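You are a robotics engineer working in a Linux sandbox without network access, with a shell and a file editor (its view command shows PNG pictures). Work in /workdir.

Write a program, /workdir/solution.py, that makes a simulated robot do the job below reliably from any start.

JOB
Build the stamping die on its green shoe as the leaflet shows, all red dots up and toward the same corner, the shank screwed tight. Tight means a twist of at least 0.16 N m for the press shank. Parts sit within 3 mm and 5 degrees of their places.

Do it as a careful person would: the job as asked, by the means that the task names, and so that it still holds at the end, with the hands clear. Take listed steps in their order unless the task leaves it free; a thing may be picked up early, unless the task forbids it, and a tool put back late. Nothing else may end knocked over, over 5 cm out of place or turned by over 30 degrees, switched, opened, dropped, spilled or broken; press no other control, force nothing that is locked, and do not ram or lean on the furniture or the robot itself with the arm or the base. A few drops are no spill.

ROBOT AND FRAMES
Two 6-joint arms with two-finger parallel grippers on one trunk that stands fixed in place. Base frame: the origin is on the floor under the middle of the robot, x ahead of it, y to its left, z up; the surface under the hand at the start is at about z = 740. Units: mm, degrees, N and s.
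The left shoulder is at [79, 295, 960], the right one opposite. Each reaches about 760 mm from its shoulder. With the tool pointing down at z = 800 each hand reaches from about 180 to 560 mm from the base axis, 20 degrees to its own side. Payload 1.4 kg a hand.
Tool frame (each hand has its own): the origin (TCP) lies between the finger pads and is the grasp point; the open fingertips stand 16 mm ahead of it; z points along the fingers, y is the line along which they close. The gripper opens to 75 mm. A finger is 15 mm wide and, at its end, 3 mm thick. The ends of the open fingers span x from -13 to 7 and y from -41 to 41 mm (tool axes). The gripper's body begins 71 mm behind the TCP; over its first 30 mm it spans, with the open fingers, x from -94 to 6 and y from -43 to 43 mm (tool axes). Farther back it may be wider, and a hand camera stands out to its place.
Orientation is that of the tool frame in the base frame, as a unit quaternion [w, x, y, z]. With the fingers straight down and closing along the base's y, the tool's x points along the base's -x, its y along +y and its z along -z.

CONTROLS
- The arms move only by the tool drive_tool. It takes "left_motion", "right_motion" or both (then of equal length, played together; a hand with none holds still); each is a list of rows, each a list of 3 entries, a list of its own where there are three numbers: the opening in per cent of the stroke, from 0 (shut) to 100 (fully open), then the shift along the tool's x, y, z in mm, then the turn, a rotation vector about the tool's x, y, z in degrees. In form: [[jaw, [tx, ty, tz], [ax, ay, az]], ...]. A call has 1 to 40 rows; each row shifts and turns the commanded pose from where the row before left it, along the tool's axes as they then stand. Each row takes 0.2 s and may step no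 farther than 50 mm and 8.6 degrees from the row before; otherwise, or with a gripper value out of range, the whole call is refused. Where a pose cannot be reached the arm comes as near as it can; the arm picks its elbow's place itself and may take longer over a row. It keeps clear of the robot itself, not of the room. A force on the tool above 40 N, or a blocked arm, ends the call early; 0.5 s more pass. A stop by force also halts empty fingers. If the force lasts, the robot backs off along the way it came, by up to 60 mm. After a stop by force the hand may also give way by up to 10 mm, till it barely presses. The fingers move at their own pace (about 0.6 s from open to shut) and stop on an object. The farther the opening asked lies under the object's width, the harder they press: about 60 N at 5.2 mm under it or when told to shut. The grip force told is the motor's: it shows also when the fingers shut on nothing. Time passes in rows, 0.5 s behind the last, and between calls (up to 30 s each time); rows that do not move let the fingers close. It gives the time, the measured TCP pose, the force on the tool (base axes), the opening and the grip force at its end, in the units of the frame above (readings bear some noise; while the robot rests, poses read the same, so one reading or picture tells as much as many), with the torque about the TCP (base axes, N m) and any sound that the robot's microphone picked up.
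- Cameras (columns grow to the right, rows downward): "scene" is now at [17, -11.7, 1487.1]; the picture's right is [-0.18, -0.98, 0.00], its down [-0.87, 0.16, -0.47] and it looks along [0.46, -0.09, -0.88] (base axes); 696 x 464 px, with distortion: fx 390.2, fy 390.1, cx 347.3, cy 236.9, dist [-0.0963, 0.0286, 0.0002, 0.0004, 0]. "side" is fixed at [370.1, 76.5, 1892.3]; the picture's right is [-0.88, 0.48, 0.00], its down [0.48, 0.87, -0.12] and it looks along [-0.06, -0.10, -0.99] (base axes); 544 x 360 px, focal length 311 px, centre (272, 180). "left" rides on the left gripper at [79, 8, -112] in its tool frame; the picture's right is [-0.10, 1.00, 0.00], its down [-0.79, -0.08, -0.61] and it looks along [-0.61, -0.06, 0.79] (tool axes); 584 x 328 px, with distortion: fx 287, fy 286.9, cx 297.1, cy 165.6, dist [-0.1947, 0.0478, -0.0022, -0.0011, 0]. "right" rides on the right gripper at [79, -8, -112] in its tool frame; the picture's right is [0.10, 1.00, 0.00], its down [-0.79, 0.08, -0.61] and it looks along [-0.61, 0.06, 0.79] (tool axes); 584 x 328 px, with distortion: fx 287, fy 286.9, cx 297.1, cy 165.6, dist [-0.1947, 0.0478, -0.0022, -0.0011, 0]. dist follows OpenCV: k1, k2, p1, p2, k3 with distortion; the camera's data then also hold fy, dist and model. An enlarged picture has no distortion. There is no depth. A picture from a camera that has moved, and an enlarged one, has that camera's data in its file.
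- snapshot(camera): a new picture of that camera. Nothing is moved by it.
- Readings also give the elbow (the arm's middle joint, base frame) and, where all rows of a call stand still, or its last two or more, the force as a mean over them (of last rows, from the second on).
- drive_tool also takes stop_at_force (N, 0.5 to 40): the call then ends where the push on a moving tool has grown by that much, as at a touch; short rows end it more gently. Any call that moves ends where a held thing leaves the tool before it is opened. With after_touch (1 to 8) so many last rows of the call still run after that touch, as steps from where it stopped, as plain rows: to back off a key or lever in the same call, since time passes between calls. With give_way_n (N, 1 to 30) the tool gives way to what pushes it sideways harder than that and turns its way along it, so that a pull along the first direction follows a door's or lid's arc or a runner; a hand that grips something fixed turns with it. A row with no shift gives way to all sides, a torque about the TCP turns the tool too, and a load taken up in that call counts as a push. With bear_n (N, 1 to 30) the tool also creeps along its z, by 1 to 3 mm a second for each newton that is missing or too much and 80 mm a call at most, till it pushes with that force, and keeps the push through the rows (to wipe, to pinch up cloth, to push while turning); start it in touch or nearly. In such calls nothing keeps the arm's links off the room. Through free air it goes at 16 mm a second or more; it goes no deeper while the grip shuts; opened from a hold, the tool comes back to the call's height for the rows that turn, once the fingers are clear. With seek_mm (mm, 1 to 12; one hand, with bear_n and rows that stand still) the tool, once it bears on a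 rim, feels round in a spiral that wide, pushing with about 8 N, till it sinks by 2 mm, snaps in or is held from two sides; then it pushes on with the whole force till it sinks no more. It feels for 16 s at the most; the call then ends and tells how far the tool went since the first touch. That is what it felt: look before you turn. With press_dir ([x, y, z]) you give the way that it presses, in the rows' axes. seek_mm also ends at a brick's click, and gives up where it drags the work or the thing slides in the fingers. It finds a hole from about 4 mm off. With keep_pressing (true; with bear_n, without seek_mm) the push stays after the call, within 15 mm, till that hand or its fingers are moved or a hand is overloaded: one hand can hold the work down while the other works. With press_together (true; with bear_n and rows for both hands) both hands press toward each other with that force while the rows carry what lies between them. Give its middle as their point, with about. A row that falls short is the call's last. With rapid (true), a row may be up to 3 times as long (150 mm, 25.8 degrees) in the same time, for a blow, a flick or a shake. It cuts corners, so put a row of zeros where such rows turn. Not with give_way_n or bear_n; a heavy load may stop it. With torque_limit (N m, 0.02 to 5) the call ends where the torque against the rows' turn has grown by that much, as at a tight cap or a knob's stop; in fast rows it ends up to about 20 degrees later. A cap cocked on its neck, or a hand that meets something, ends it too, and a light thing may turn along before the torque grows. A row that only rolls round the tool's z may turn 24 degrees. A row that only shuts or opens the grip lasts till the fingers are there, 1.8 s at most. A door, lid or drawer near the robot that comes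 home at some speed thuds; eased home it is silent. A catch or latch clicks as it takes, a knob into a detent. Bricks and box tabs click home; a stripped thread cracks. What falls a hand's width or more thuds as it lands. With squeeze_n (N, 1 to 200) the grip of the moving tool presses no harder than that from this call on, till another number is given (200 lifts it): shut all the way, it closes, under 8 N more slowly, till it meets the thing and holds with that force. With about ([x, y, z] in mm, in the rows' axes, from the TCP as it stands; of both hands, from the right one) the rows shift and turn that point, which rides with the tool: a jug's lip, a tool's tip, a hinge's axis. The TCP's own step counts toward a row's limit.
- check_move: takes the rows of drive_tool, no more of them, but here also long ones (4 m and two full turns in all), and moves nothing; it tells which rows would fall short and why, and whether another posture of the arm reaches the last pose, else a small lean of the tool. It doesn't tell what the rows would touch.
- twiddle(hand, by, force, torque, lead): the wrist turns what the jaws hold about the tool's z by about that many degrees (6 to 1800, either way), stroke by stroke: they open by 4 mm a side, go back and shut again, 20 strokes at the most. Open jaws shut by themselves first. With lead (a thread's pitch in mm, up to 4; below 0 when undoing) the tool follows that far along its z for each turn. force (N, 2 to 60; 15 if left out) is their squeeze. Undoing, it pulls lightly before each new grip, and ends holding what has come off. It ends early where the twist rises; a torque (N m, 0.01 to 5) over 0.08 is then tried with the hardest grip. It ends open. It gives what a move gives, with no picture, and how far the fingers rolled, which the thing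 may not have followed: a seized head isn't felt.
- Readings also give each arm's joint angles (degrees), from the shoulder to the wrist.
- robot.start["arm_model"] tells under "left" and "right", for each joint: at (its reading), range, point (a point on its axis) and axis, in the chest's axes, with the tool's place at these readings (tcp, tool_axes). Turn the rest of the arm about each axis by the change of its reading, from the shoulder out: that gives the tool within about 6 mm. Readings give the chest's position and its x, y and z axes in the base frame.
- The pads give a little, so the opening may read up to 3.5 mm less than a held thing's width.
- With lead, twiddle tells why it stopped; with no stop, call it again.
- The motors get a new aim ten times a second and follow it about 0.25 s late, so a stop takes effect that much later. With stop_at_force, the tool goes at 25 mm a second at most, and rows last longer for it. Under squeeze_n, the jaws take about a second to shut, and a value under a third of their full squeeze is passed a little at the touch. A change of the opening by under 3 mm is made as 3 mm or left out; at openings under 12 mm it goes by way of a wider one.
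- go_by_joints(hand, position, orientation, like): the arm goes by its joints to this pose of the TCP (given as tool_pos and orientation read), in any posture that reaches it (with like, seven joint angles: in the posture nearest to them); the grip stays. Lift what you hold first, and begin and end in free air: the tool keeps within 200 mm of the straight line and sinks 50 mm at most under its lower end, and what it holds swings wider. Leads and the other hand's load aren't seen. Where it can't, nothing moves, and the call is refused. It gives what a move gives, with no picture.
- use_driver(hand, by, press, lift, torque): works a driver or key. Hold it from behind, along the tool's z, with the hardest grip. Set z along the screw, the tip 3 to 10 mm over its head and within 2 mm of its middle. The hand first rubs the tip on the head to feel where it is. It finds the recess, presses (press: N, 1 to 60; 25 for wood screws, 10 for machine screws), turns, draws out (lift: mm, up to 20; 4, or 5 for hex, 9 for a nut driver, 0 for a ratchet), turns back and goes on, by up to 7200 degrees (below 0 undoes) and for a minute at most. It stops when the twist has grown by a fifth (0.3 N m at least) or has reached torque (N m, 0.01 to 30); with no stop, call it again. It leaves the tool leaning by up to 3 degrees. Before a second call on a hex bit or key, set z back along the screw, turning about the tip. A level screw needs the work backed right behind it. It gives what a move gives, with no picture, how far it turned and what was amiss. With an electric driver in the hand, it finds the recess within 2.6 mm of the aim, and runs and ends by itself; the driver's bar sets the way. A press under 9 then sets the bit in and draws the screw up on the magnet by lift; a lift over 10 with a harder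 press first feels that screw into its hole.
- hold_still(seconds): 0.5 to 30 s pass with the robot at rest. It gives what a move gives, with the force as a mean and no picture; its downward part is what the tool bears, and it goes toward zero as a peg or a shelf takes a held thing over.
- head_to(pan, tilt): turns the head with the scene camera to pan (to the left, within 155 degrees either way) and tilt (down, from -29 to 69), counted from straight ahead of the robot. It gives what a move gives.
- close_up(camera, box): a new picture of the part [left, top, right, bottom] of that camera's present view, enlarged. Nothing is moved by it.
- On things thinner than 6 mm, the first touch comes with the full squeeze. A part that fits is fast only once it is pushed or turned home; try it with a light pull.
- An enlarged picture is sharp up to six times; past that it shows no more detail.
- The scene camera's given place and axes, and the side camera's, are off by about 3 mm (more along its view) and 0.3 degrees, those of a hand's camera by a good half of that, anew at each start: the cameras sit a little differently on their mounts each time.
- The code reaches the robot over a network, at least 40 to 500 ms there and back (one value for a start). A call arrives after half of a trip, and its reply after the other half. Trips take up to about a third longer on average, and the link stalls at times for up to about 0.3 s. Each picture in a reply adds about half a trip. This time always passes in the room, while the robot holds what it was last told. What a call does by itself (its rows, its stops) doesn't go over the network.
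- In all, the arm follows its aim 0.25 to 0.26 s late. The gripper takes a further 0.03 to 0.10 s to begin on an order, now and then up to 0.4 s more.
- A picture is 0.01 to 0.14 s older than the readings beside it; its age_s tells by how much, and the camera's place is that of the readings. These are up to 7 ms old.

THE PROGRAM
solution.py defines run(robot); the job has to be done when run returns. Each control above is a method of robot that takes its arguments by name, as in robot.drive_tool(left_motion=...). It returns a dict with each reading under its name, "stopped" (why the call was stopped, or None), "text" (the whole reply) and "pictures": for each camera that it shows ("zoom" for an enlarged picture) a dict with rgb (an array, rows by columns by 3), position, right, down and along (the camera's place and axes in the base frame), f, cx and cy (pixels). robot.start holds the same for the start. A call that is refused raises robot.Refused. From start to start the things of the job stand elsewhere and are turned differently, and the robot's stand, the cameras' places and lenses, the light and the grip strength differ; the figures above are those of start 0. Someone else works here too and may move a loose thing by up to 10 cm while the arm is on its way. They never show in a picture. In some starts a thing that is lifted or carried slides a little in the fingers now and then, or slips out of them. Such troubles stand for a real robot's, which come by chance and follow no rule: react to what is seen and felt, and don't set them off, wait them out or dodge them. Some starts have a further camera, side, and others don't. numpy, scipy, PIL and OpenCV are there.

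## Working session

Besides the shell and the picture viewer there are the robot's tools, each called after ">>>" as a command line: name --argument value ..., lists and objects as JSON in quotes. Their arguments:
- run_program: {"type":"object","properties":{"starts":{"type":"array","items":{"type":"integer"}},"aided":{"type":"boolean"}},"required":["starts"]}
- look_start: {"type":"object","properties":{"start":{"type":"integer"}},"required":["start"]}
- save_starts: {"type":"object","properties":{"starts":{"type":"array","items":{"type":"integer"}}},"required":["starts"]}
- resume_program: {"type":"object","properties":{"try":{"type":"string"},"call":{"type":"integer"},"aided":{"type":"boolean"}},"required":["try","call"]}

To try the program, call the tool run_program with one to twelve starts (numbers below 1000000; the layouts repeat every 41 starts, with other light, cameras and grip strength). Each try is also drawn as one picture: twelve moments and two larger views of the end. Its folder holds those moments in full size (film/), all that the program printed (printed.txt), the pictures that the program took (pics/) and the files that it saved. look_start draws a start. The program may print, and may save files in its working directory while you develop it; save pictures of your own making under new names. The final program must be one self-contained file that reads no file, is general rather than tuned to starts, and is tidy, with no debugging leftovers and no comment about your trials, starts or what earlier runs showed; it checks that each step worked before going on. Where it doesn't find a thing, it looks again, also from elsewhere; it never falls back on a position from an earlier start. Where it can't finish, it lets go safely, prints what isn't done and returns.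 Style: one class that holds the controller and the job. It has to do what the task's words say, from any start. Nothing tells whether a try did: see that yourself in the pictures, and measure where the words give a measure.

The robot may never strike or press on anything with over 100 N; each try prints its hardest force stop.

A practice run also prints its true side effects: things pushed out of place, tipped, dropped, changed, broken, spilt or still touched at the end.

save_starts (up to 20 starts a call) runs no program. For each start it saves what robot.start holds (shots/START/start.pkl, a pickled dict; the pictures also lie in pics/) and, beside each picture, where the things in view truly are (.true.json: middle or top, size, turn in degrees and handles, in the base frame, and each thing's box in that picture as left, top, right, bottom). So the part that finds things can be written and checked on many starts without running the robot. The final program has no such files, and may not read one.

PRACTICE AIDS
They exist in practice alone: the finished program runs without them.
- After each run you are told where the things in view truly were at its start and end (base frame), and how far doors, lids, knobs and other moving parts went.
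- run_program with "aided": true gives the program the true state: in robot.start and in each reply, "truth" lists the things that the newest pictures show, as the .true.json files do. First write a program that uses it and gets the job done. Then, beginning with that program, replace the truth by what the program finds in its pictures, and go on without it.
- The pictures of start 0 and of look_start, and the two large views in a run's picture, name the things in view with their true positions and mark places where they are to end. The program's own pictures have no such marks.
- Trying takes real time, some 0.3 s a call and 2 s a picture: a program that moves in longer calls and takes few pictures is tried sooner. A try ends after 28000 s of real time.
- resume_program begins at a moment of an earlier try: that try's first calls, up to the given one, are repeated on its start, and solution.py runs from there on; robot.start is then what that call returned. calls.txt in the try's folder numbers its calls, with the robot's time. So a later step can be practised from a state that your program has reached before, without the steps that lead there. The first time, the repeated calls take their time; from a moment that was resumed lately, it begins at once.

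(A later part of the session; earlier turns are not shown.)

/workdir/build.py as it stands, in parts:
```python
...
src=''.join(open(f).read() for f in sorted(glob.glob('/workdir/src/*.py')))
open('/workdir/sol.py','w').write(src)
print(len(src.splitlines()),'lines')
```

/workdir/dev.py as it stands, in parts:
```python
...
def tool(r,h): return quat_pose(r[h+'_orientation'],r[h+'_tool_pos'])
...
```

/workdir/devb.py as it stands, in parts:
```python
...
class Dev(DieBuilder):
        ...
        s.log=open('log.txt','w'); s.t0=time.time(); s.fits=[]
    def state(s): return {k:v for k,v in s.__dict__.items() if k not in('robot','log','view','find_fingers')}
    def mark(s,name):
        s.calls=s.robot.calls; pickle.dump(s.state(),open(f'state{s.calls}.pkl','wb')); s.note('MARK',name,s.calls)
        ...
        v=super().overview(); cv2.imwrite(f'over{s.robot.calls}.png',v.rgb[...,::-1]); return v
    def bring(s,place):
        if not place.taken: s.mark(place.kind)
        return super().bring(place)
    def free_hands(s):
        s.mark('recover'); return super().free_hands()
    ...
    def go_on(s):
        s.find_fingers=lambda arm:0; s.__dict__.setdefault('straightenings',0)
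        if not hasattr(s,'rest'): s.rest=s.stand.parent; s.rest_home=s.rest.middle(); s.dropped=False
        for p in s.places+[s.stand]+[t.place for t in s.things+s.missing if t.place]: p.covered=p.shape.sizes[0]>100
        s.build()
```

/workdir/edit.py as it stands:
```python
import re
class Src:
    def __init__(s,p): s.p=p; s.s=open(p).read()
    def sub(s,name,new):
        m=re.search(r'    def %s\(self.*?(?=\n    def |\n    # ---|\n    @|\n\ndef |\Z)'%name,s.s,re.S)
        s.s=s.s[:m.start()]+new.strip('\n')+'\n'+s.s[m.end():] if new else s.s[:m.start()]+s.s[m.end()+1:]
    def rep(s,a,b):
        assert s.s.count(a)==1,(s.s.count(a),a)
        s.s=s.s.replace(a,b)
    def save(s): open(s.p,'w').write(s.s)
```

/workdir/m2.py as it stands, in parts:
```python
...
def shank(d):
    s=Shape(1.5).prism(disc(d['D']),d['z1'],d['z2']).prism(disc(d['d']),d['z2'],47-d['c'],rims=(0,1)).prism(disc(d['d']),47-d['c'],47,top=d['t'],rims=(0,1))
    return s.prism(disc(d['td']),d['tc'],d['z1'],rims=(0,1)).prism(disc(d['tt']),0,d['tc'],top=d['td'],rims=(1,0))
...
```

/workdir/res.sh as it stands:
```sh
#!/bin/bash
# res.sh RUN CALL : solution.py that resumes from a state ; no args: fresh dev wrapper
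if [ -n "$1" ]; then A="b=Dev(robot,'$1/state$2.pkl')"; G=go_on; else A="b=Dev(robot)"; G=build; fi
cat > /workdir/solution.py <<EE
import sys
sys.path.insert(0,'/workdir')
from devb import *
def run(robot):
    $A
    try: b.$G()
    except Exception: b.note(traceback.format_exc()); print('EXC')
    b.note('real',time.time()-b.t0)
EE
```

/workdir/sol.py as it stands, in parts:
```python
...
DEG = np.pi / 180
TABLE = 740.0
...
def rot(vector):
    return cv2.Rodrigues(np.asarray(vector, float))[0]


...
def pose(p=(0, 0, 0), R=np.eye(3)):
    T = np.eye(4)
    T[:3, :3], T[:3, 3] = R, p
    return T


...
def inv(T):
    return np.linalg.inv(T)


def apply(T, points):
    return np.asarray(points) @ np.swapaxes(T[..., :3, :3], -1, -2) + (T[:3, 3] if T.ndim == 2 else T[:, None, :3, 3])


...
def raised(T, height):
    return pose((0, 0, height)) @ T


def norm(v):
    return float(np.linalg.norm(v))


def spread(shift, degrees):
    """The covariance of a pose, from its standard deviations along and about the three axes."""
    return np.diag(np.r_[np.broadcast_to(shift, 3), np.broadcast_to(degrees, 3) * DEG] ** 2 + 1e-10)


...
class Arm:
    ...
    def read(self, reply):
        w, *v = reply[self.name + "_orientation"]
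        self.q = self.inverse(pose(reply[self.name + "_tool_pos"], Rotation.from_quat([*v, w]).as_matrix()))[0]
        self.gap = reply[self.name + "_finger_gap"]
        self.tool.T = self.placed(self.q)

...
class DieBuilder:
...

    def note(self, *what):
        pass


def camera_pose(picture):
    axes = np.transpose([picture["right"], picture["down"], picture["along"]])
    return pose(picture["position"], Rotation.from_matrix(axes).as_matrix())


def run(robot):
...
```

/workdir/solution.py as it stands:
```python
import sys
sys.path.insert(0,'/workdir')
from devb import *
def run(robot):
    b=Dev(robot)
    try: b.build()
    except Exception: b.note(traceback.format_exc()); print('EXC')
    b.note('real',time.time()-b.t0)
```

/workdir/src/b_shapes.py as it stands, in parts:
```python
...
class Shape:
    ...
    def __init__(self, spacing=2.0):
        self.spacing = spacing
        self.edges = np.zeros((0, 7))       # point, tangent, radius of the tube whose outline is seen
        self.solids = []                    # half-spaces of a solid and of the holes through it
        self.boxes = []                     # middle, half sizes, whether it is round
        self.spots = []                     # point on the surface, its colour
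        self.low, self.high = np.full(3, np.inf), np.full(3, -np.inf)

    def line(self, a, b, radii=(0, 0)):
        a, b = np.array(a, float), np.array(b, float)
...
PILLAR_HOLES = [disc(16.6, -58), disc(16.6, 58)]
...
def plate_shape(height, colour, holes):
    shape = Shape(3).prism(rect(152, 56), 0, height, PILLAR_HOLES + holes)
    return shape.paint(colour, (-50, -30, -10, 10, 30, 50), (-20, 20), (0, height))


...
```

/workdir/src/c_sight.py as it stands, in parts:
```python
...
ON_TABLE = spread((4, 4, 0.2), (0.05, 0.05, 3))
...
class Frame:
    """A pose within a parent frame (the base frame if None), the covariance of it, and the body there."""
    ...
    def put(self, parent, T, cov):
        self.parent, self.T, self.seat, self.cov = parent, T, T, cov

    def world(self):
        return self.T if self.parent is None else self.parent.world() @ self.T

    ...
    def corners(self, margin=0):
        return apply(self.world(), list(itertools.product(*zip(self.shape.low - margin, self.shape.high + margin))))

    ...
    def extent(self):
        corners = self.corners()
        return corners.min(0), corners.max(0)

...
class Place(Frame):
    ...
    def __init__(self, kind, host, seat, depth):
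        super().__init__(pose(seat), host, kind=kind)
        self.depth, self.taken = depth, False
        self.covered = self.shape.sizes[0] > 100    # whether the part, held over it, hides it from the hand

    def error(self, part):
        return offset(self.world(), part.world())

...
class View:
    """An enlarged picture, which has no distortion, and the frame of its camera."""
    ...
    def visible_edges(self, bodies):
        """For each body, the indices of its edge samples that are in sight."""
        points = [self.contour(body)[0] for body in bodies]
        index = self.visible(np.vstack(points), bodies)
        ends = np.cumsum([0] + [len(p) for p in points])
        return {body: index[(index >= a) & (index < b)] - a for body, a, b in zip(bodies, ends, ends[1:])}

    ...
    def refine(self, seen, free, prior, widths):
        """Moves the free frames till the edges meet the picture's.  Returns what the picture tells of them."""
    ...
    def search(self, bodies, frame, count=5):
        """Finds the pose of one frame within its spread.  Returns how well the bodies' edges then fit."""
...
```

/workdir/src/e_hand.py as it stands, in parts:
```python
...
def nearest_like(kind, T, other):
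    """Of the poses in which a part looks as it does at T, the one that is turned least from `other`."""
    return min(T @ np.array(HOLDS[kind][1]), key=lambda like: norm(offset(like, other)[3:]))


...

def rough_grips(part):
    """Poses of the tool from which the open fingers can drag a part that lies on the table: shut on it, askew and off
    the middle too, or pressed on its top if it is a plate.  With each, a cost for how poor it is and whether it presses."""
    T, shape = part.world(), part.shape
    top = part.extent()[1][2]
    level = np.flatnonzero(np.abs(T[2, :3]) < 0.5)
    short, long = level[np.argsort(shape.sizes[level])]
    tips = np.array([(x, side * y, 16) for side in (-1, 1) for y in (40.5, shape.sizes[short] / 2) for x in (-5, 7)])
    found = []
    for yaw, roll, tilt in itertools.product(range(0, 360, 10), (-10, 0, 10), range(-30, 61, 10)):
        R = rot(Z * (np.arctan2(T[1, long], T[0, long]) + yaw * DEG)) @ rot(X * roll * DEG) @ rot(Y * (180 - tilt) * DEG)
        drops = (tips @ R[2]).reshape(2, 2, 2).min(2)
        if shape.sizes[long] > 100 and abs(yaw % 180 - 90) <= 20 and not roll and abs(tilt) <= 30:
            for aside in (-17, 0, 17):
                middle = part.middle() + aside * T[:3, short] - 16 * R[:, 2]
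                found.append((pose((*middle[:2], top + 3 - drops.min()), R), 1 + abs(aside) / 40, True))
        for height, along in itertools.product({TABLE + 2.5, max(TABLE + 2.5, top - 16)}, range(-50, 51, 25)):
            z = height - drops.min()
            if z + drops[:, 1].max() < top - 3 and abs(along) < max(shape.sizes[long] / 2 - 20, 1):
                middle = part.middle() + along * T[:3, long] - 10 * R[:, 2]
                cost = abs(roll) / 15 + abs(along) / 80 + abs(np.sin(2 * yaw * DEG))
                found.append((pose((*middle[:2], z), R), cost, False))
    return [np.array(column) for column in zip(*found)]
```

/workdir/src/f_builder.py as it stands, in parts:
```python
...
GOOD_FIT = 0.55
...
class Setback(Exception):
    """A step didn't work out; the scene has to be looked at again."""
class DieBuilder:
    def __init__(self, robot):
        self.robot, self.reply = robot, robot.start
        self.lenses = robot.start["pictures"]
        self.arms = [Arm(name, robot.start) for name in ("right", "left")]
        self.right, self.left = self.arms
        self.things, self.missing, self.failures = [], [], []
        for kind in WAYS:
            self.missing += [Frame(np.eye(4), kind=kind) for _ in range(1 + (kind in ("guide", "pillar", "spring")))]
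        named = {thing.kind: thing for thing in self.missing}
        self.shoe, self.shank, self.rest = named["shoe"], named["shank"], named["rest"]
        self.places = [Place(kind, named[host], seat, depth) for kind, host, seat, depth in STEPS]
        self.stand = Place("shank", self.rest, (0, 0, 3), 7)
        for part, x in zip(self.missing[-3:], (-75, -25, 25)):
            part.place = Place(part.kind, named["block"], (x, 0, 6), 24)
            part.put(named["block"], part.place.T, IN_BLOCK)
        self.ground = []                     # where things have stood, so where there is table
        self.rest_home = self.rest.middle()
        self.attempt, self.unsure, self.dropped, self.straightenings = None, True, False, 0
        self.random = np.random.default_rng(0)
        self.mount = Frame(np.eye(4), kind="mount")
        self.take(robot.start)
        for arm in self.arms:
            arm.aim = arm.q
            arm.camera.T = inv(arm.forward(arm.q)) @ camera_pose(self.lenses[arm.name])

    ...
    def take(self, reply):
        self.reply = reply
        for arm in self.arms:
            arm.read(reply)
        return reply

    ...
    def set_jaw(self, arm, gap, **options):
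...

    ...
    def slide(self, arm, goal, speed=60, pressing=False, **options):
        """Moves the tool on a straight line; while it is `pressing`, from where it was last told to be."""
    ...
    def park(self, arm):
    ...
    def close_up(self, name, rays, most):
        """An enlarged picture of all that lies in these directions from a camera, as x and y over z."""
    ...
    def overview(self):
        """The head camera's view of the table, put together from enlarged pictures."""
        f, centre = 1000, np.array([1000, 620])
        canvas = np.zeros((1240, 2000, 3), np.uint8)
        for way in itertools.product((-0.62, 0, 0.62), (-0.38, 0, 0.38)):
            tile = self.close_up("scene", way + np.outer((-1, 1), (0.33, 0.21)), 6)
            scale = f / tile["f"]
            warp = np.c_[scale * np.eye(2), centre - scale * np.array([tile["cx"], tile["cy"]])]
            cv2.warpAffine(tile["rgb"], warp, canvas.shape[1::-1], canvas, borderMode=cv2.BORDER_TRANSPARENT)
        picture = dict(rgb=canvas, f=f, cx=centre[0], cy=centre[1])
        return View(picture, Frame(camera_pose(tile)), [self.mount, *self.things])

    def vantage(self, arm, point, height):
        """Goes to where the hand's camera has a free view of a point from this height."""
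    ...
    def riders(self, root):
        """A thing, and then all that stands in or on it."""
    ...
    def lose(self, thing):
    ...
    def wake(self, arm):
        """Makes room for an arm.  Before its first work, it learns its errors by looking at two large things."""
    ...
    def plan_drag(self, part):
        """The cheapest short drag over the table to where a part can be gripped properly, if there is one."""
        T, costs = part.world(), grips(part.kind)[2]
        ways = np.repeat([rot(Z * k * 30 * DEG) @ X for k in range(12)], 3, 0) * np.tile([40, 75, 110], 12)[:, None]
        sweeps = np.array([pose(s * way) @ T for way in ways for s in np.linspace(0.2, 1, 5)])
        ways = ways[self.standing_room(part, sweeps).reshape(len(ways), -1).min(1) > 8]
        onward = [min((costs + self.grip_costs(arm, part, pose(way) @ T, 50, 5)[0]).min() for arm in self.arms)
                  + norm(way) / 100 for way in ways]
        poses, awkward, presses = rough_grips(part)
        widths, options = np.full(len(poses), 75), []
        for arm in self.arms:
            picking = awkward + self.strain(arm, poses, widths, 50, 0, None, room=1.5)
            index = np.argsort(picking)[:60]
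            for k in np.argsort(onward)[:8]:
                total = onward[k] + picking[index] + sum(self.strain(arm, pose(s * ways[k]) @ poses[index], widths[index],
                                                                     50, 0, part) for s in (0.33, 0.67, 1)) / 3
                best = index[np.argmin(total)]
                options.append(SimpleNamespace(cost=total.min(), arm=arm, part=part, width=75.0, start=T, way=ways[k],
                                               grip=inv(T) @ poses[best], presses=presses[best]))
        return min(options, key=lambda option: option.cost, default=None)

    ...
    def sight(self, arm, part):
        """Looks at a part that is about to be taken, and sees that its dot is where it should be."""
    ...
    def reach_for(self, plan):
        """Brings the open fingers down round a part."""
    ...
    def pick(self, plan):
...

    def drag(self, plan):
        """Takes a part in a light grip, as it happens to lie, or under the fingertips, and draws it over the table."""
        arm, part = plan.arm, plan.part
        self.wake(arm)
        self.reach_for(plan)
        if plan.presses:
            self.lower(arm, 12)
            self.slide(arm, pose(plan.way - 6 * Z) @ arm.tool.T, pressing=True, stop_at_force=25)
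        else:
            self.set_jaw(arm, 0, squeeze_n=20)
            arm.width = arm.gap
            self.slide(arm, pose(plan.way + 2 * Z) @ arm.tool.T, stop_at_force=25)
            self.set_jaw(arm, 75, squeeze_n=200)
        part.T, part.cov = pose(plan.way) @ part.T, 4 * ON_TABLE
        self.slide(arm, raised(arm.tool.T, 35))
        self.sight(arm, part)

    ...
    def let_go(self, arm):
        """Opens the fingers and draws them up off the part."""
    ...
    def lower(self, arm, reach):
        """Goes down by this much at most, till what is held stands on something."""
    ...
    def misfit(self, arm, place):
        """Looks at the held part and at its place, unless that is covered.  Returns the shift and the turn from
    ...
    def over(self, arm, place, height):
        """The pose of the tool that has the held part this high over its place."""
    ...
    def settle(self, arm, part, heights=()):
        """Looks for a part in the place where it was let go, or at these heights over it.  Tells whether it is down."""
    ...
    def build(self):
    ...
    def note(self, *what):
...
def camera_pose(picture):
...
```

```bash
cd /workdir && cat > tmp_a.py <<'EE'
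from edit import Src
t=open('src/e_hand.py').read()
i=t.index('def rough_grips')
t=t[:i]+'''def rough_grips(part):
    """Poses of the tool for dragging a part over the table, with their openings and costs: the open fingers round it,
    askew and off the middle too, or the shut ones over a pillar hole if it is a plate."""
    T, shape = part.world(), part.shape
    top = part.extent()[1][2]
    level = np.flatnonzero(np.abs(T[2, :3]) < 0.5)
    short, long = level[np.argsort(shape.sizes[level])]
    tips = np.array([(x, side * y, 16) for side in (-1, 1) for y in (40.5, shape.sizes[short] / 2) for x in (-5, 7)])
    holes = apply(T, [(x, y, 0) for _, x, y, _, _ in PILLAR_HOLES])[:, :2] if shape.is_plate else ()
    found = []
    for yaw, roll, tilt in itertools.product(range(0, 360, 10), (-10, 0, 10), range(-30, 61, 10)):
        R = rot(Z * (np.arctan2(T[1, long], T[0, long]) + yaw * DEG)) @ rot(X * roll * DEG) @ rot(Y * (180 - tilt) * DEG)
        if abs(tilt) <= 10:
            found += [(pose((*hole, top + 4) - R @ (1, 0, 16), R), 0, 1.5 + abs(tilt) / 20) for hole in holes]
        drops = (tips @ R[2]).reshape(2, 2, 2).min(2)
        for height, along in itertools.product({TABLE + 2.5, max(TABLE + 2.5, top - 16)}, range(-50, 51, 25)):
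            z = height - drops.min()
            if z + drops[:, 1].max() < top - 3 and abs(along) < max(shape.sizes[long] / 2 - 20, 1):
                middle = part.middle() + along * T[:3, long] - 10 * R[:, 2]
                cost = abs(roll) / 15 + abs(along) / 80 + abs(np.sin(2 * yaw * DEG))
                found.append((pose((*middle[:2], z), R), 75, cost))
    return [np.array(column) for column in zip(*found)]
'''
open('src/e_hand.py','w').write(t)
s=Src('src/b_shapes.py')
s.rep("""        self.low, self.high = np.full(3, np.inf), np.full(3, -np.inf)
""","""        self.low, self.high = np.full(3, np.inf), np.full(3, -np.inf)
        self.is_plate = False
""")
s.rep("""PILLAR_HOLES + holes)
""","""PILLAR_HOLES + holes)
    shape.is_plate = True
""")
s.save()
s=Src('src/c_sight.py')
s.rep("self.covered = self.shape.sizes[0] > 100    # whether","self.covered = self.shape.is_plate  # whether")
s.save()
s=Src('src/f_builder.py')
s.rep("""        poses, awkward, presses = rough_grips(part)
        widths, options = np.full(len(poses), 75), []
""","""        poses, widths, awkward = rough_grips(part)
        options = []
""")
s.rep("""width=75.0, start=T, way=ways[k],
                                               grip=inv(T) @ poses[best], presses=presses[best]))""","""width=widths[best], start=T,
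                                               way=ways[k], grip=inv(T) @ poses[best]))""")
s.sub('drag','''    def drag(self, plan):
        """Takes a part in a light grip, as it happens to lie, or hooks it by a hole, and draws it over the table."""
        arm = plan.arm
        self.wake(arm)
        self.reach_for(plan)
        self.set_jaw(arm, 0, squeeze_n=20)
        arm.width = arm.gap
        if not plan.width:
            self.lower(arm, 14)
        self.slide(arm, pose(plan.way + (2 if plan.width else -3) * Z) @ arm.tool.T, stop_at_force=25)
        self.set_jaw(arm, plan.width, squeeze_n=200)
        self.slide(arm, raised(arm.tool.T, 35))
        self.lose(plan.part)
        self.unsure = True
''')
s.sub('straighten','''    def gauge_stack(self):
        """Measures how the parts stand over the shoe, with the head's camera, which knows the vertical best."""
        self.park(self.right)
        bodies, shoe = self.riders(self.shoe), self.shoe
        camera = Frame(camera_pose(self.overview_picture), cov=spread(4, 0.25))
        local = apply(inv(camera.T), np.vstack([body.corners(15) for body in bodies]))
        view = View(self.close_up("scene", local[:, :2] / local[:, 2:], 6), camera, [self.mount, *self.things])
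        before, shoe.cov = (shoe.T, shoe.cov), ON_TABLE + spread((4, 4, 0), 0)
        fit = view.search(bodies, shoe)
        upper = [body for body in bodies[1:] if body.T[2, 3] > 30]
        for body in upper:
            body.cov = spread((3, 3, 0.3), (0.3, 0.3, 3))
        free = [camera, shoe, *upper]
        view.refine(view.visible_edges(bodies), free, [frame.T for frame in free], (8, 5, 4, 3, 3))
        for body in upper:
            body.put(shoe, body.T, spread(0.4, 0.3))
        shoe.T, shoe.cov = before
        return fit > GOOD_FIT

    def straighten(self, place):
        """Sets the top plate square over the shoe, since the tightening leans the pillars.  Tells whether it was."""
        def is_square(error, limit):
            return norm(error[:2]) < limit and abs(error[5]) < limit * DEG

        arm, plate = self.right, self.shank.place.parent
        if plate not in self.things:
            raise Setback("the top plate can't be found")
        self.vantage(arm, plate.middle(), 200)
        self.sight(arm, plate)
        self.note("error", place.error(plate))
        self.gauge_stack()
        self.note("error", place.error(plate))
        if is_square(place.error(plate), 1.2 + 0.3 * self.straightenings):
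            return True
        self.straightenings += 1
        plan = self.plan(arm, plate, plate.world(), place.world(), place)
        if not np.isfinite(plan.cost):
            raise Setback("the top plate can't be reached")
        place.T = inv(self.shoe.T) @ nearest_like(plate.kind, place.world(), plan.start)
        self.pick(plan)
        for _ in range(4):
            self.slide(arm, self.over(arm, place, place.error(plate)[2] - 0.5), 20)
            if is_square(self.misfit(arm, place), 0.6):
                break
        self.let_go(arm)
        self.settle(arm, plate)
        return False
''')
s.rep("""        camera = Frame(camera_pose(self.overview_picture), cov=spread(4, 0.25))
""","""        camera = Frame(self.head, cov=spread(4, 0.25))
""")
s.rep("""        return View(picture, Frame(camera_pose(tile)), [self.mount, *self.things])""","""        self.head = camera_pose(tile)
        return View(picture, Frame(self.head), [self.mount, *self.things])""")
s.rep("self.attempt, self.unsure, self.dropped, self.straightenings = None, True, False, 0","self.head, self.attempt, self.unsure, self.dropped, self.straightenings = None, None, True, False, 0")
s.save()
s=Src('devb.py')
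s.rep("""    def bring(s,place):""","""    def close_up(s,name,*a):
        p=super().close_up(name,*a); s.last_pic=p; return p
    def gauge_stack(s):
        st=pickle.dumps((s.things,s.head)); r=super().gauge_stack(); s.n+=1; p=s.last_pic
        pickle.dump((st,p),open(f'gauge{s.n:03d}.pkl','wb')); s.note('gauge',s.n,r); return r
    def bring(s,place):""")
s.rep("'view','find_fingers')","'view','find_fingers','last_pic')")
s.rep("""        s.build()""","""        if not hasattr(s,'head'):
            s.take(s.robot.head_to(pan=-8,tilt=55)); s.head=camera_pose(s.close_up('scene',np.array([[0,0],[.1,.1]]),6))
        s.build()""")
s.save()
EE
python3 tmp_a.py && python3 build.py && ./res.sh 033_start43 540 && python3 lg.py runs/033_start55 | cut -c1-330 | sed -n '/square punch/,/shank/p' | head -20
```

```text
1958 lines
649.2 #372 square punch inf ((3.8), 'right', ([ 489.2, -503.5, 740. ]))  hold 154 square punch 0.90 [1.30 0.03 4.79 | 0.01 -2.59 -0.12]
682.3 #393 square punch 0.7  hold 160 square punch 0.88 [-1.54 -0.13 3.72 | 0.18 -2.14 0.04] (2.0,1d,z53) (0.7,0d,z51) (0.2,0d,z45) (1.2,1d,z4) (1.5,0d,z4) W (1.8,0d,z4) W (2.3,1d,z3) W (1.9,1d,z3)
 748.8 SETBACK the square punch doesn't go down
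748.8 #428 recover (0.6,1d,z-1)
765.6 #442 top plate inf ((2.7), 'left', ([507.5, -14.7, 740. ]))
804.0 #464 top plate 1.2
 834.2 SETBACK the top plate slipped out of the fingers
834.2 #479 recover
839.5 #490 top plate 2.1 (0.7,0d,z31) (0.5,0d,z23) (0.6,0d,z-0) (0.6,0d,z1)
882.6 #516 shank inf ((3.9), 'right', ([ 362.6, -591.9 , 754.9 ])) W
```

>>> resume_program --try "033_start43" --call 540

```text
start 43: the program ran to its end; ended at 855 s after 53 calls; force stops 0; side effects: none; picture: runs/034_start43/film.png
truly, at the start (base frame, mm): die shoe middle [283.0, -262.0, 756.0], turned -3.0 degrees; die insert middle [455.0, 19.0, 750.0], turned 57.0 degrees; guide pillar middle [406.0, -393.0, 802.0], turned -88.0 degrees; strip guide middle [456.0, -170.0, 747.0], turned -47.0 degrees; die spring middle [420.0, -252.0, 756.0], turned 98.0 degrees; guide pillar middle [408.0, -443.0, 802.0], turned -88.0 degrees; strip guide middle [489.0, -255.0, 747.0], turned -153.0 degrees; die spring middle [273.0, -590.0, 756.0], turned 138.0 degrees; stripper plate middle [226.0, 124.0, 744.0], turned -86.0 degrees; punch plate middle [348.0, 217.0, 746.0], turned -79.0 degrees; round punch middle [410.0, -493.0, 775.0], turned -88.0 degrees; square punch middle [541.0, -627.0, 769.0], turned -87.0 degrees; top plate middle [305.0, -91.0, 749.0], turned 29.0 degrees; press shank middle [578.0, -454.0, 753.0], turned 38.0 degrees; shank rest middle [330.0, -540.0, 745.0], turned -90.0 degrees; tool block middle [409.0, -468.0, 755.0], turned -88.0 degrees
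truly, at the end (base frame, mm): die shoe middle [283.0, -262.0, 756.0], turned -3.0 degrees; die insert middle [283.0, -262.0, 764.0], turned -3.0 degrees; guide pillar middle [340.0, -265.0, 802.0], turned -2.0 degrees; strip guide middle [285.0, -233.0, 771.0], turned -3.0 degrees; die spring middle [341.0, -265.0, 802.0], turned 96.0 degrees; guide pillar middle [225.0, -257.0, 802.0], turned 74.0 degrees; strip guide middle [281.0, -290.0, 771.0], turned 177.0 degrees; die spring middle [225.0, -257.0, 802.0], turned -151.0 degrees; stripper plate middle [283.0, -261.0, 782.0], turned -3.0 degrees; punch plate middle [282.0, -261.0, 824.0], turned -4.0 degrees; round punch middle [267.0, -260.0, 810.0], turned 100.0 degrees; square punch middle [295.0, -262.0, 810.0], turned -4.0 degrees; top plate middle [282.0, -261.0, 839.0], turned -4.0 degrees; press shank middle [282.0, -261.0, 865.0], turned 79.0 degrees; shank rest middle [330.0, -538.0, 745.0], turned -90.0 degrees; tool block middle [409.0, -468.0, 755.0], turned -88.0 degrees
The die is built.
```

```bash
cd /workdir && grep -E "error|gauge|MARK" runs/034_start43/log.txt | cut -c1-90; python3 lg.py runs/033_start55 695 766 180 | cut -c1-150
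```

```text
 794.1 MARK stroke 543
 809.7 error [-0.17 0.25 -0.29 | 0.44 -0.19 -0.85]
 816.0 error [-0.23 0.15 -0.17 | 0.05 -0.07 -1.66]
 819.6 error [-0.39 0.54 -0.32 | 0.68 -0.14 0.04]
 819.6 MARK straighten 567
 821.5 error [-0.22 0.86 0.01 | 0.01 0.20 -2.95]
 828.8 gauge 232 True
 828.8 error [-0.24 1.61 -0.06 | 0.23 -0.14 -3.01]
 841.0 error [-0.08 0.94 0.20 | 0.28 0.31 -1.40]
 842.1 error [-0.82 0.79 0.49 | 0.43 0.03 0.37]
 843.1 error [-0.54 0.31 0.38 | 0.21 0.08 0.35]
 844.1 error [-0.69 0.61 0.10 | 0.23 0.21 0.35]
 847.0 error [-0.69 0.96 0.90 | 0.03 0.04 0.53]
 847.0 MARK straighten 589
 850.5 error [-0.25 0.53 0.01 | 0.05 0.13 -0.28]
 854.9 gauge 242 True
 854.9 error [-0.19 0.71 0.00 | 0.16 -0.05 -0.23]
 854.9 MARK recover 593
 695.1 . r 7 miss [-0.1 0.8 -2.2 | -0.0 0.2 0.0] F [-2.2, 1.2, -3.4] Tz 0.0 gap 29.60 56.30 
 695.1 hold 159 square punch 0.86 [-0.61 0.07 -0.05 | 0.03 -0.83 0.08]
 700.9 . r 21 miss [1.7 -0.9 1.4 | -0.4 -0.3 -0.2] F [0.6, 0.3, -2.7] Tz -0.0 gap 29.30 55.90 
 700.9 hold 160 square punch 0.88 [-1.54 -0.13 3.72 | 0.18 -2.14 0.04]
 702.8 . r 2 miss [-0.1 0.4 -1.0 | -0.1 -0.1 0.1] F [1.7, 0.4, -2.1] Tz -0.0 gap 29.30 56.40 
 702.8 hold 161 square punch 0.87 [-0.09 -0.06 0.23 | 0.07 -0.08 -0.07]
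 702.8 look 161 shoe [0.73 0.73 0.95] f 469 rel [0.46 1.31 1.90 | 0.41 -0.02 0.15] 
 705.2 . r 4 miss [0.5 0.2 1.0 | 0.3 -0.2 0.1] F [1.0, -0.2, -2.6] Tz -0.0 gap 29.30 55.90 
 705.2 hold 162 square punch 0.82 [-0.20 0.01 -0.29 | 0.00 -0.69 0.10]
 705.2 look 162 punch plate [0.8 0.79 0.89] f 520 rel [-0.04 0.71 -0.29 | 0.16 0.10 0.21] 
 705.2 error [1.3 1.5 52.9 | 0.3 -0.8 0.2]
 707.1 . r 1 miss [0.1 0.6 -1.0 | -0.2 0.1 -0.0] F [-1.7, 0.2, -3.5] Tz 0.0 gap 29.30 55.80 
 707.1 hold 163 square punch 0.82 [0.03 0.03 0.07 | -0.06 0.14 -0.06]
 707.1 look 163 punch plate [0.83 0.79 0.77] f 518 rel [0.72 -0.54 0.11 | -0.04 -0.14 -0.32] 
 707.1 error [0.5 -0.5 51.1 | -0.2 0.0 -0.2]
 709.8 . r 5 miss [0.0 0.0 1.1 | -0.1 -0.1 -0.3] F [-0.2, 0.6, -2.3] Tz 0.0 gap 29.30 56.10 
 709.8 hold 164 square punch 0.85 [-0.40 0.02 -0.17 | -0.08 -0.50 0.03]
 709.8 look 164 punch plate [0.84 0.82 0.73] f 502 rel [-0.27 -0.34 -0.35 | -0.03 0.23 0.12] 
 709.8 error [0.1 -0.2 44.9 | -0.1 -0.3 -0.0]
 713.7 . r 9 miss [-0.6 -0.7 6.9 | -0.0 0.1 -0.0] F [-2.0, 0.5, 0.4] Tz 0.0 gap 29.30 55.90 stopped in row 9 (right hand): the force on the tool chang
 713.7 hold 165 square punch 0.72 [0.36 -0.12 0.59 | -0.24 -0.53 -0.03]
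 713.7 look 165 punch plate [0.76 0.72 0.99] f 401 rel [-0.33 0.71 0.24 | 0.06 0.02 0.03] 
 713.7 error [-1.2 -0.1 3.7 | 0.1 -0.6 0.0]
 716.1 . r 3 miss [-1.9 0.2 6.7 | 0.1 -0.4 0.2] F [0.3, 0.9, 3.5] Tz 0.0 gap 29.30 56.20 stopped in row 3 (right hand): the force on the tool changed 
 716.1 hold 166 square punch 0.70 [0.09 0.02 -0.10 | 0.08 -0.03 -0.05]
 716.1 look 166 punch plate [0.79 0.75 0.99] f 400 rel [-0.04 -0.31 0.02 | -0.02 0.05 -0.16] 
 716.1 error [-1.5 -0.0 3.7 | 0.0 -0.3 0.1]
 718.5 . r 3 miss [-1.7 0.2 1.6 | 0.2 0.2 0.1] F [1.0, 0.1, 9.4] Tz 0.0 gap 29.30 56.20 
 725.7 . r 32 miss [-1.6 0.8 1.2 | -0.0 0.8 -0.3] F [4.4, -1.1, 11.9] Tz -0.1 gap 29.30 56.00 
 727.1 . r 2 miss [-2.1 0.5 6.3 | -0.0 0.6 -0.4] F [-0.1, 0.2, 2.4] Tz -0.0 gap 29.30 55.80 stopped in row 2 (right hand): the force on the tool chang
 727.1 hold 167 square punch 0.69 [-0.76 0.01 -0.39 | -0.08 -0.64 0.15]
 727.1 look 167 punch plate [0.73 0.75 0.84] f 406 rel [0.45 -0.11 -0.09 | 0.02 0.02 0.34] 
 727.1 error [-1.8 0.3 3.5 | -0.0 0.1 -0.4]
 729.2 . r 2 miss [-0.7 0.8 1.5 | -0.1 0.5 -0.0] F [0.0, -0.9, 8.8] Tz -0.0 gap 29.30 55.10 
 736.5 . r 32 miss [-0.9 0.2 1.8 | 0.1 0.6 0.2] F [3.3, -1.0, 7.0] Tz -0.0 gap 29.30 55.90 
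 737.9 . r 2 miss [-1.5 0.4 6.2 | 0.1 0.6 0.2] F [-2.0, -0.2, 2.7] Tz -0.0 gap 29.30 55.70 stopped in row 2 (right hand): the force on the tool change
 737.9 hold 168 square punch 0.67 [-0.06 -0.02 -0.13 | 0.02 -0.01 -0.09]
 737.9 look 168 punch plate [0.79 0.76 0.87] f 404 rel [-0.24 0.03 -0.00 | 0.07 0.15 -0.13] 
 737.9 error [-2.3 0.5 3.4 | 0.1 0.6 0.1]
 740.0 . r 2 miss [-1.1 0.1 1.8 | 0.2 0.3 0.1] F [2.0, -0.3, 7.5] Tz -0.0 gap 29.30 56.40 
 747.3 . r 32 miss [-0.6 0.9 1.7 | 0.2 0.4 0.2] F [1.5, -0.7, 6.8] Tz 0.0 gap 29.30 55.90 
 748.8 . r 2 miss [-1.4 0.6 6.2 | 0.2 0.4 0.1] F [-0.2, -0.2, 1.7] Tz -0.0 gap 29.30 55.80 stopped in row 2 (right hand): the force on the tool change
 748.8 hold 169 square punch 0.70 [0.11 0.03 -0.02 | 0.01 0.16 -0.01]
 748.8 look 169 punch plate [0.81 0.77 0.85] f 403 rel [-0.13 -0.41 0.08 | -0.04 0.06 -0.14] 
 748.8 error [-1.8 0.6 3.2 | 0.2 0.6 0.0]
 748.8 SETBACK the square punch doesn't go down
 748.8 MARK recover 428
 750.9 . r 1 miss [-0.1 0.1 -0.5 | 0.0 0.2 0.0] F [-0.7, -0.7, -0.2] Tz 0.0 gap 37.30 0.00 
 752.9 . r 6 miss [-0.6 0.2 -0.6 | -0.0 -0.2 -0.0] F [0.3, 0.0, -0.7] Tz 0.0 gap 37.30 0.00 
 756.6 . r 14 miss [1.3 -0.7 -1.4 | -0.2 -0.3 0.1] F [0.6, -1.2, 1.0] Tz 0.0 gap 37.30 0.10 
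 765.6 . r 12 miss [-0.3 -0.4 0.9 | 0.0 0.2 0.0] F [-0.6, -0.6, 0.1] Tz 0.0 gap 75.00 0.10 
 765.6 look 170 square punch [0.74 0.78 0. ] f 404 rel [-0.64 -0.56 -0.42 | -0.18 -0.50 -0.53] 
 765.6 error [-0.4 0.5 -0.8 | 0.9 1.1 0.0]
 765.6 MARK top plate 442
 765.6 plan top plate inf (np.float64(2.7619558586327586), 'left', array([507.57, -14.78, 740. ])) None
```

```bash
cd /workdir && python3 - <<'EE'
from edit import Src
s=Src('devb.py')
s.rep("""        if not place.taken: s.mark(place.kind)
""","""        if not place.taken: s.mark(place.kind)
        if not place.taken and place.kind==getattr(s,'stop_at',None): raise RuntimeError('stop')
""")
s.rep("'find_fingers','last_pic')","'find_fingers','last_pic','stop_at')")
s.save()
t=open('res.sh').read()
t=t.replace("    try: b.$G()","    b.stop_at='$3'\n    try: b.$G()")
open('res.sh','w').write(t)
EE
./res.sh 033_start43 158 spring; cat solution.py
```

```text
import sys
sys.path.insert(0,'/workdir')
from devb import *
def run(robot):
    b=Dev(robot,'033_start43/state158.pkl')
    b.stop_at='spring'
    try: b.go_on()
    except Exception: b.note(traceback.format_exc()); print('EXC')
    b.note('real',time.time()-b.t0)
```

>>> resume_program --try "033_start43" --call 158

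```text
start 43: the program ran to its end; ended at 333 s after 75 calls; force stops 0; side effects: none; picture: runs/035_start43/film.png
truly, at the start (base frame, mm): die shoe middle [283.0, -262.0, 756.0], turned -3.0 degrees; die insert middle [455.0, 19.0, 750.0], turned 57.0 degrees; guide pillar middle [406.0, -393.0, 802.0], turned -88.0 degrees; strip guide middle [456.0, -170.0, 747.0], turned -47.0 degrees; die spring middle [420.0, -252.0, 756.0], turned 98.0 degrees; guide pillar middle [408.0, -443.0, 802.0], turned -88.0 degrees; strip guide middle [489.0, -255.0, 747.0], turned -153.0 degrees; die spring middle [273.0, -590.0, 756.0], turned 138.0 degrees; stripper plate middle [226.0, 124.0, 744.0], turned -86.0 degrees; punch plate middle [348.0, 217.0, 746.0], turned -79.0 degrees; round punch middle [410.0, -493.0, 775.0], turned -88.0 degrees; square punch middle [541.0, -627.0, 769.0], turned -87.0 degrees; top plate middle [305.0, -91.0, 749.0], turned 29.0 degrees; press shank middle [578.0, -454.0, 753.0], turned 38.0 degrees; shank rest middle [330.0, -540.0, 745.0], turned -90.0 degrees; tool block middle [409.0, -468.0, 755.0], turned -88.0 degrees
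truly, at the end (base frame, mm): die shoe middle [283.0, -262.0, 756.0], turned -3.0 degrees; die insert middle [283.0, -262.0, 764.0], turned -3.0 degrees; guide pillar middle [341.0, -265.0, 802.0], turned -3.0 degrees; strip guide middle [285.0, -233.0, 771.0], turned -3.0 degrees; die spring middle [420.0, -252.0, 756.0], turned 98.0 degrees; guide pillar middle [225.0, -259.0, 802.0], turned 72.0 degrees; strip guide middle [281.0, -290.0, 771.0], turned 177.0 degrees; die spring middle [273.0, -590.0, 756.0], turned 138.0 degrees; stripper plate middle [283.0, -261.0, 782.0], turned -3.0 degrees; punch plate middle [348.0, 217.0, 746.0], turned -79.0 degrees; round punch middle [410.0, -493.0, 775.0], turned -88.0 degrees; square punch middle [541.0, -627.0, 769.0], turned -87.0 degrees; top plate middle [305.0, -91.0, 749.0], turned 29.0 degrees; press shank middle [578.0, -454.0, 753.0], turned 38.0 degrees; tool block middle [409.0, -468.0, 755.0], turned -88.0 degrees; shank rest middle [330.0, -540.0, 745.0], turned -90.0 degrees
EXC
```

```bash
cd /workdir && python3 lg.py runs/035_start43 0 330 170 | head -50
```

```text
 233.2 MARK stripper 161
 233.2 plan stripper inf None (np.float64(2.8500002635845165), 'right', array([ 20. , -34.64, 0. ]))
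 247.0 . r 30 miss [-0.3 -0.0 1.9 | 0.1 -0.3 -0.1] F [0.0, 0.3, 0.4] Tz -0.0 gap 74.50 0.00 
 247.0 look 64 stripper [0.87 0.87 0.75] f 303 rel [1.80 -0.78 -4.08 | -0.18 -0.66 -0.41] 
 248.4 . r 3 miss [0.1 -0.5 -1.3 | -0.2 -0.3 -0.2] F [0.3, -0.5, -0.4] Tz 0.0 gap 11.60 0.10 
 248.4 look 65 stripper [0.85 0.85 0.91] f 335 rel [0.12 -0.16 -0.49 | -0.03 0.04 0.18] 
 249.3 . r 1 miss [0.5 0.5 -0.3 | -0.1 0.2 -0.1] F [-0.3, -1.6, -0.2] Tz -0.0 gap 11.60 0.00 
 250.3 . r 1 miss [0.2 -0.2 -1.1 | -0.1 0.4 0.2] F [-1.5, -1.7, -0.1] Tz 0.0 gap 0.00 0.10 
 251.6 . r 4 miss [0.2 0.6 11.3 | -0.0 0.0 -0.0] F [-0.9, -0.2, 0.1] Tz -0.0 gap 0.00 0.00 stopped in row 4 (right hand): the force on the tool changed by as much as was 
 252.3 . r 1 miss [-0.8 -0.2 2.8 | -0.0 0.0 0.1] F [0.3, 0.0, 4.8] Tz 0.0 gap 0.00 0.00 
 254.7 . r 7 miss [-3.2 12.7 -1.7 | 3.1 1.2 -0.4] F [-1.9, 4.7, 5.8] Tz 0.0 gap 0.00 0.10 
 255.5 . r 1 miss [-3.3 12.7 -1.8 | 3.1 1.2 -0.4] F [-2.3, 2.7, 4.6] Tz 0.0 gap 0.00 0.10 
 257.2 . r 6 miss [2.5 -10.5 -3.2 | -2.9 -0.8 0.2] F [-0.7, -0.2, -0.7] Tz 0.0 gap 0.00 0.20 
 257.2 MARK recover 172
 258.2 . r 1 miss [2.7 -10.5 -3.4 | -2.9 -0.9 0.2] F [-0.1, 0.8, -0.5] Tz 0.0 gap 8.00 0.10 
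 264.6 . r 29 miss [1.5 -0.8 0.4 | 0.1 -0.2 0.1] F [0.4, -0.5, 0.1] Tz 0.0 gap 8.00 0.10 
 264.6 seek stripper 0.91 [236.49 99.16 744. ]
 264.6 MARK stripper 183
 264.6 plan stripper inf (np.float64(2.611523959837691), 'left', array([276.92, 95.98, 740. ])) None
 275.4 . l 30 miss [0.7 -0.3 1.5 | 0.2 0.2 0.1] F [-0.1, -0.9, 0.3] Tz -0.0 gap 75.00 0.10 
 275.4 look 66 stripper [0.81 0.81 0.8 ] f 330 rel [-3.52 1.92 -0.06 | -0.16 0.26 0.49] 
 277.2 . l 5 miss [-0.6 0.3 0.2 | -0.3 -0.3 0.1] F [-0.9, -0.7, 1.2] Tz 0.0 gap 68.00 0.00 
 277.2 look 67 stripper [0.82 0.82 0.8 ] f 312 rel [0.19 0.40 -0.33 | -0.28 0.13 -0.13] 
 278.7 . l 3 miss [-0.5 0.4 1.3 | -0.1 0.1 -0.2] F [0.9, 0.9, 1.5] Tz -0.0 gap 68.00 0.20 
 278.7 look 68 stripper [0.81 0.81 0.78] f 298 rel [-0.03 0.12 0.36 | -0.06 -0.05 0.15] 
 279.6 . l 1 miss [0.2 0.2 -0.5 | 0.2 0.1 -0.0] F [-0.3, 1.3, -0.4] Tz -0.0 gap 68.00 0.10 
 279.6 look 69 stripper [0.79 0.79 0.78] f 295 rel [0.07 0.09 -0.17 | -0.11 -0.01 -0.05] 
 281.3 . l 1 miss [0.2 0.4 -1.0 | 0.2 0.1 -0.0] F [-1.4, -0.8, 0.4] Tz 0.0 gap 55.80 60.40 
 283.3 . l 7 miss [0.5 -2.9 -3.9 | -0.5 -0.2 -0.1] F [0.5, 0.2, -5.2] Tz 0.0 gap 55.80 59.80 
 283.3 hold 70 stripper 0.84 [-0.04 -0.40 0.06 | -0.09 -0.09 -0.07]
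 286.1 . l 10 miss [2.4 0.5 1.6 | -0.0 -0.6 -0.2] F [-0.7, -0.1, -4.7] Tz -0.0 gap 55.80 59.80 
 286.1 hold 71 stripper 0.86 [0.10 0.02 -0.05 | -0.05 0.01 -0.02]
 287.1 . l 1 miss [-1.2 -0.1 -0.1 | 0.1 0.1 0.1] F [-1.0, 1.6, -3.9] Tz 0.0 gap 55.80 60.10 
 288.8 . l 6 miss [0.9 -0.3 20.3 | 0.0 -0.0 0.1] F [2.5, -0.2, 1.3] Tz -0.0 gap 55.80 59.20 stopped in row 4 (left hand): the force on the tool changed by as much as was 
 289.6 . l 1 miss [-0.1 0.2 3.0 | -0.0 -0.1 -0.0] F [3.1, -2.8, 11.0] Tz -0.0 gap 55.80 59.90 
 290.5 . l 1 miss [-0.8 0.6 1.9 | 0.4 0.0 -0.1] F [0.1, 0.4, 6.9] Tz 0.0 gap 63.10 2.20 
 292.3 . l 6 miss [-1.1 1.8 -2.2 | 0.2 0.3 0.0] F [-0.1, -0.6, 0.0] Tz 0.0 gap 62.80 0.00 
 292.3 look 72 stripper [0.85 0.85 0.91] f 327 rel [-0.41 -0.04 -0.79 | 0.00 0.15 -0.34] 
 292.3 MARK stripper 202
 292.3 plan stripper 1.34 None None
 297.9 . l 23 miss [-0.7 0.7 -0.7 | -0.3 0.4 -0.1] F [0.5, 0.7, 0.3] Tz 0.1 gap 62.80 0.10 
 303.9 . r 27 miss [0.4 0.9 2.5 | 0.1 0.1 -0.1] F [0.0, 1.1, 0.8] Tz -0.0 gap 75.00 0.00 
 303.9 look 73 stripper [0.88 0.88 0.97] f 367 rel [-1.49 -1.71 -1.15 | -0.18 -0.71 -0.49] 
 305.5 . r 4 miss [0.4 -0.3 -1.2 | 0.1 -0.5 -0.0] F [-0.3, -0.1, 1.6] Tz -0.0 gap 68.00 0.10 
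 305.5 look 74 stripper [0.89 0.89 0.97] f 342 rel [-0.18 -0.00 0.01 | 0.05 -0.16 -0.09] 
 306.9 . r 3 miss [-0.2 -0.4 0.5 | 0.1 0.0 0.1] F [0.2, -0.3, -0.2] Tz 0.0 gap 68.00 0.00 
 306.9 look 75 stripper [0.89 0.89 0.97] f 319 rel [0.11 0.07 -0.19 | 0.05 -0.00 0.08] 
 308.6 . r 1 miss [-0.6 -0.5 0.1 | 0.2 0.2 0.0] F [-1.1, 0.0, 1.7] Tz -0.0 gap 55.80 60.00 
 310.5 . r 7 miss [-0.4 -1.7 -4.7 | -0.7 0.3 0.1] F [0.2, 0.4, -4.9] Tz 0.0 gap 55.80 59.90 
 310.5 hold 76 stripper 0.90 [0.16 -0.10 0.07 | 0.15 -0.01 0.10]
```

```bash
cd /workdir && cat build.py && cat >> build.py <<'EE'
import re
t=open('/workdir/sol.py').read()
t=re.sub(r'^ *self\.note\(.*\n','',t,flags=re.M)
t=t.replace('''    def note(self, *what):
        pass

''','')
t=t.replace('\n\n\n\ndef camera_pose','\n\n\ndef camera_pose')
assert 'note' not in t
compile(t,'final','exec')
open('/workdir/final.py','w').write(t)
EE
python3 build.py; tail -25 final.py; ./res.sh
```

```text
import glob
src=''.join(open(f).read() for f in sorted(glob.glob('/workdir/src/*.py')))
open('/workdir/sol.py','w').write(src)
print(len(src.splitlines()),'lines')
1958 lines
                return
            except (Setback, self.robot.Refused) as trouble:
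                print(f"Setback: {trouble}.")

    def build(self):
        for arm in self.arms:
            self.find_fingers(arm)
        self.take(self.robot.head_to(pan=-8, tilt=55))
        *stack, top, shank = self.places
        steps = [(f"set in the {place.kind}", self.bring, place) for place in (*stack, top)]
        steps += [("screw the shank tight", self.screw_in, shank), ("square up the stack", self.straighten, top),
                  ("put the shank's rest back", self.return_rest, self.stand)]
        while steps and self.persist(*steps[0][1:]):
            steps.pop(0)
        self.withdraw()
        print("Not done: " + ", ".join(step[0] for step in steps) + "." if steps else "The die is built.")


def camera_pose(picture):
    axes = np.transpose([picture["right"], picture["down"], picture["along"]])
    return pose(picture["position"], Rotation.from_matrix(axes).as_matrix())


def run(robot):
    DieBuilder(robot).build()
```

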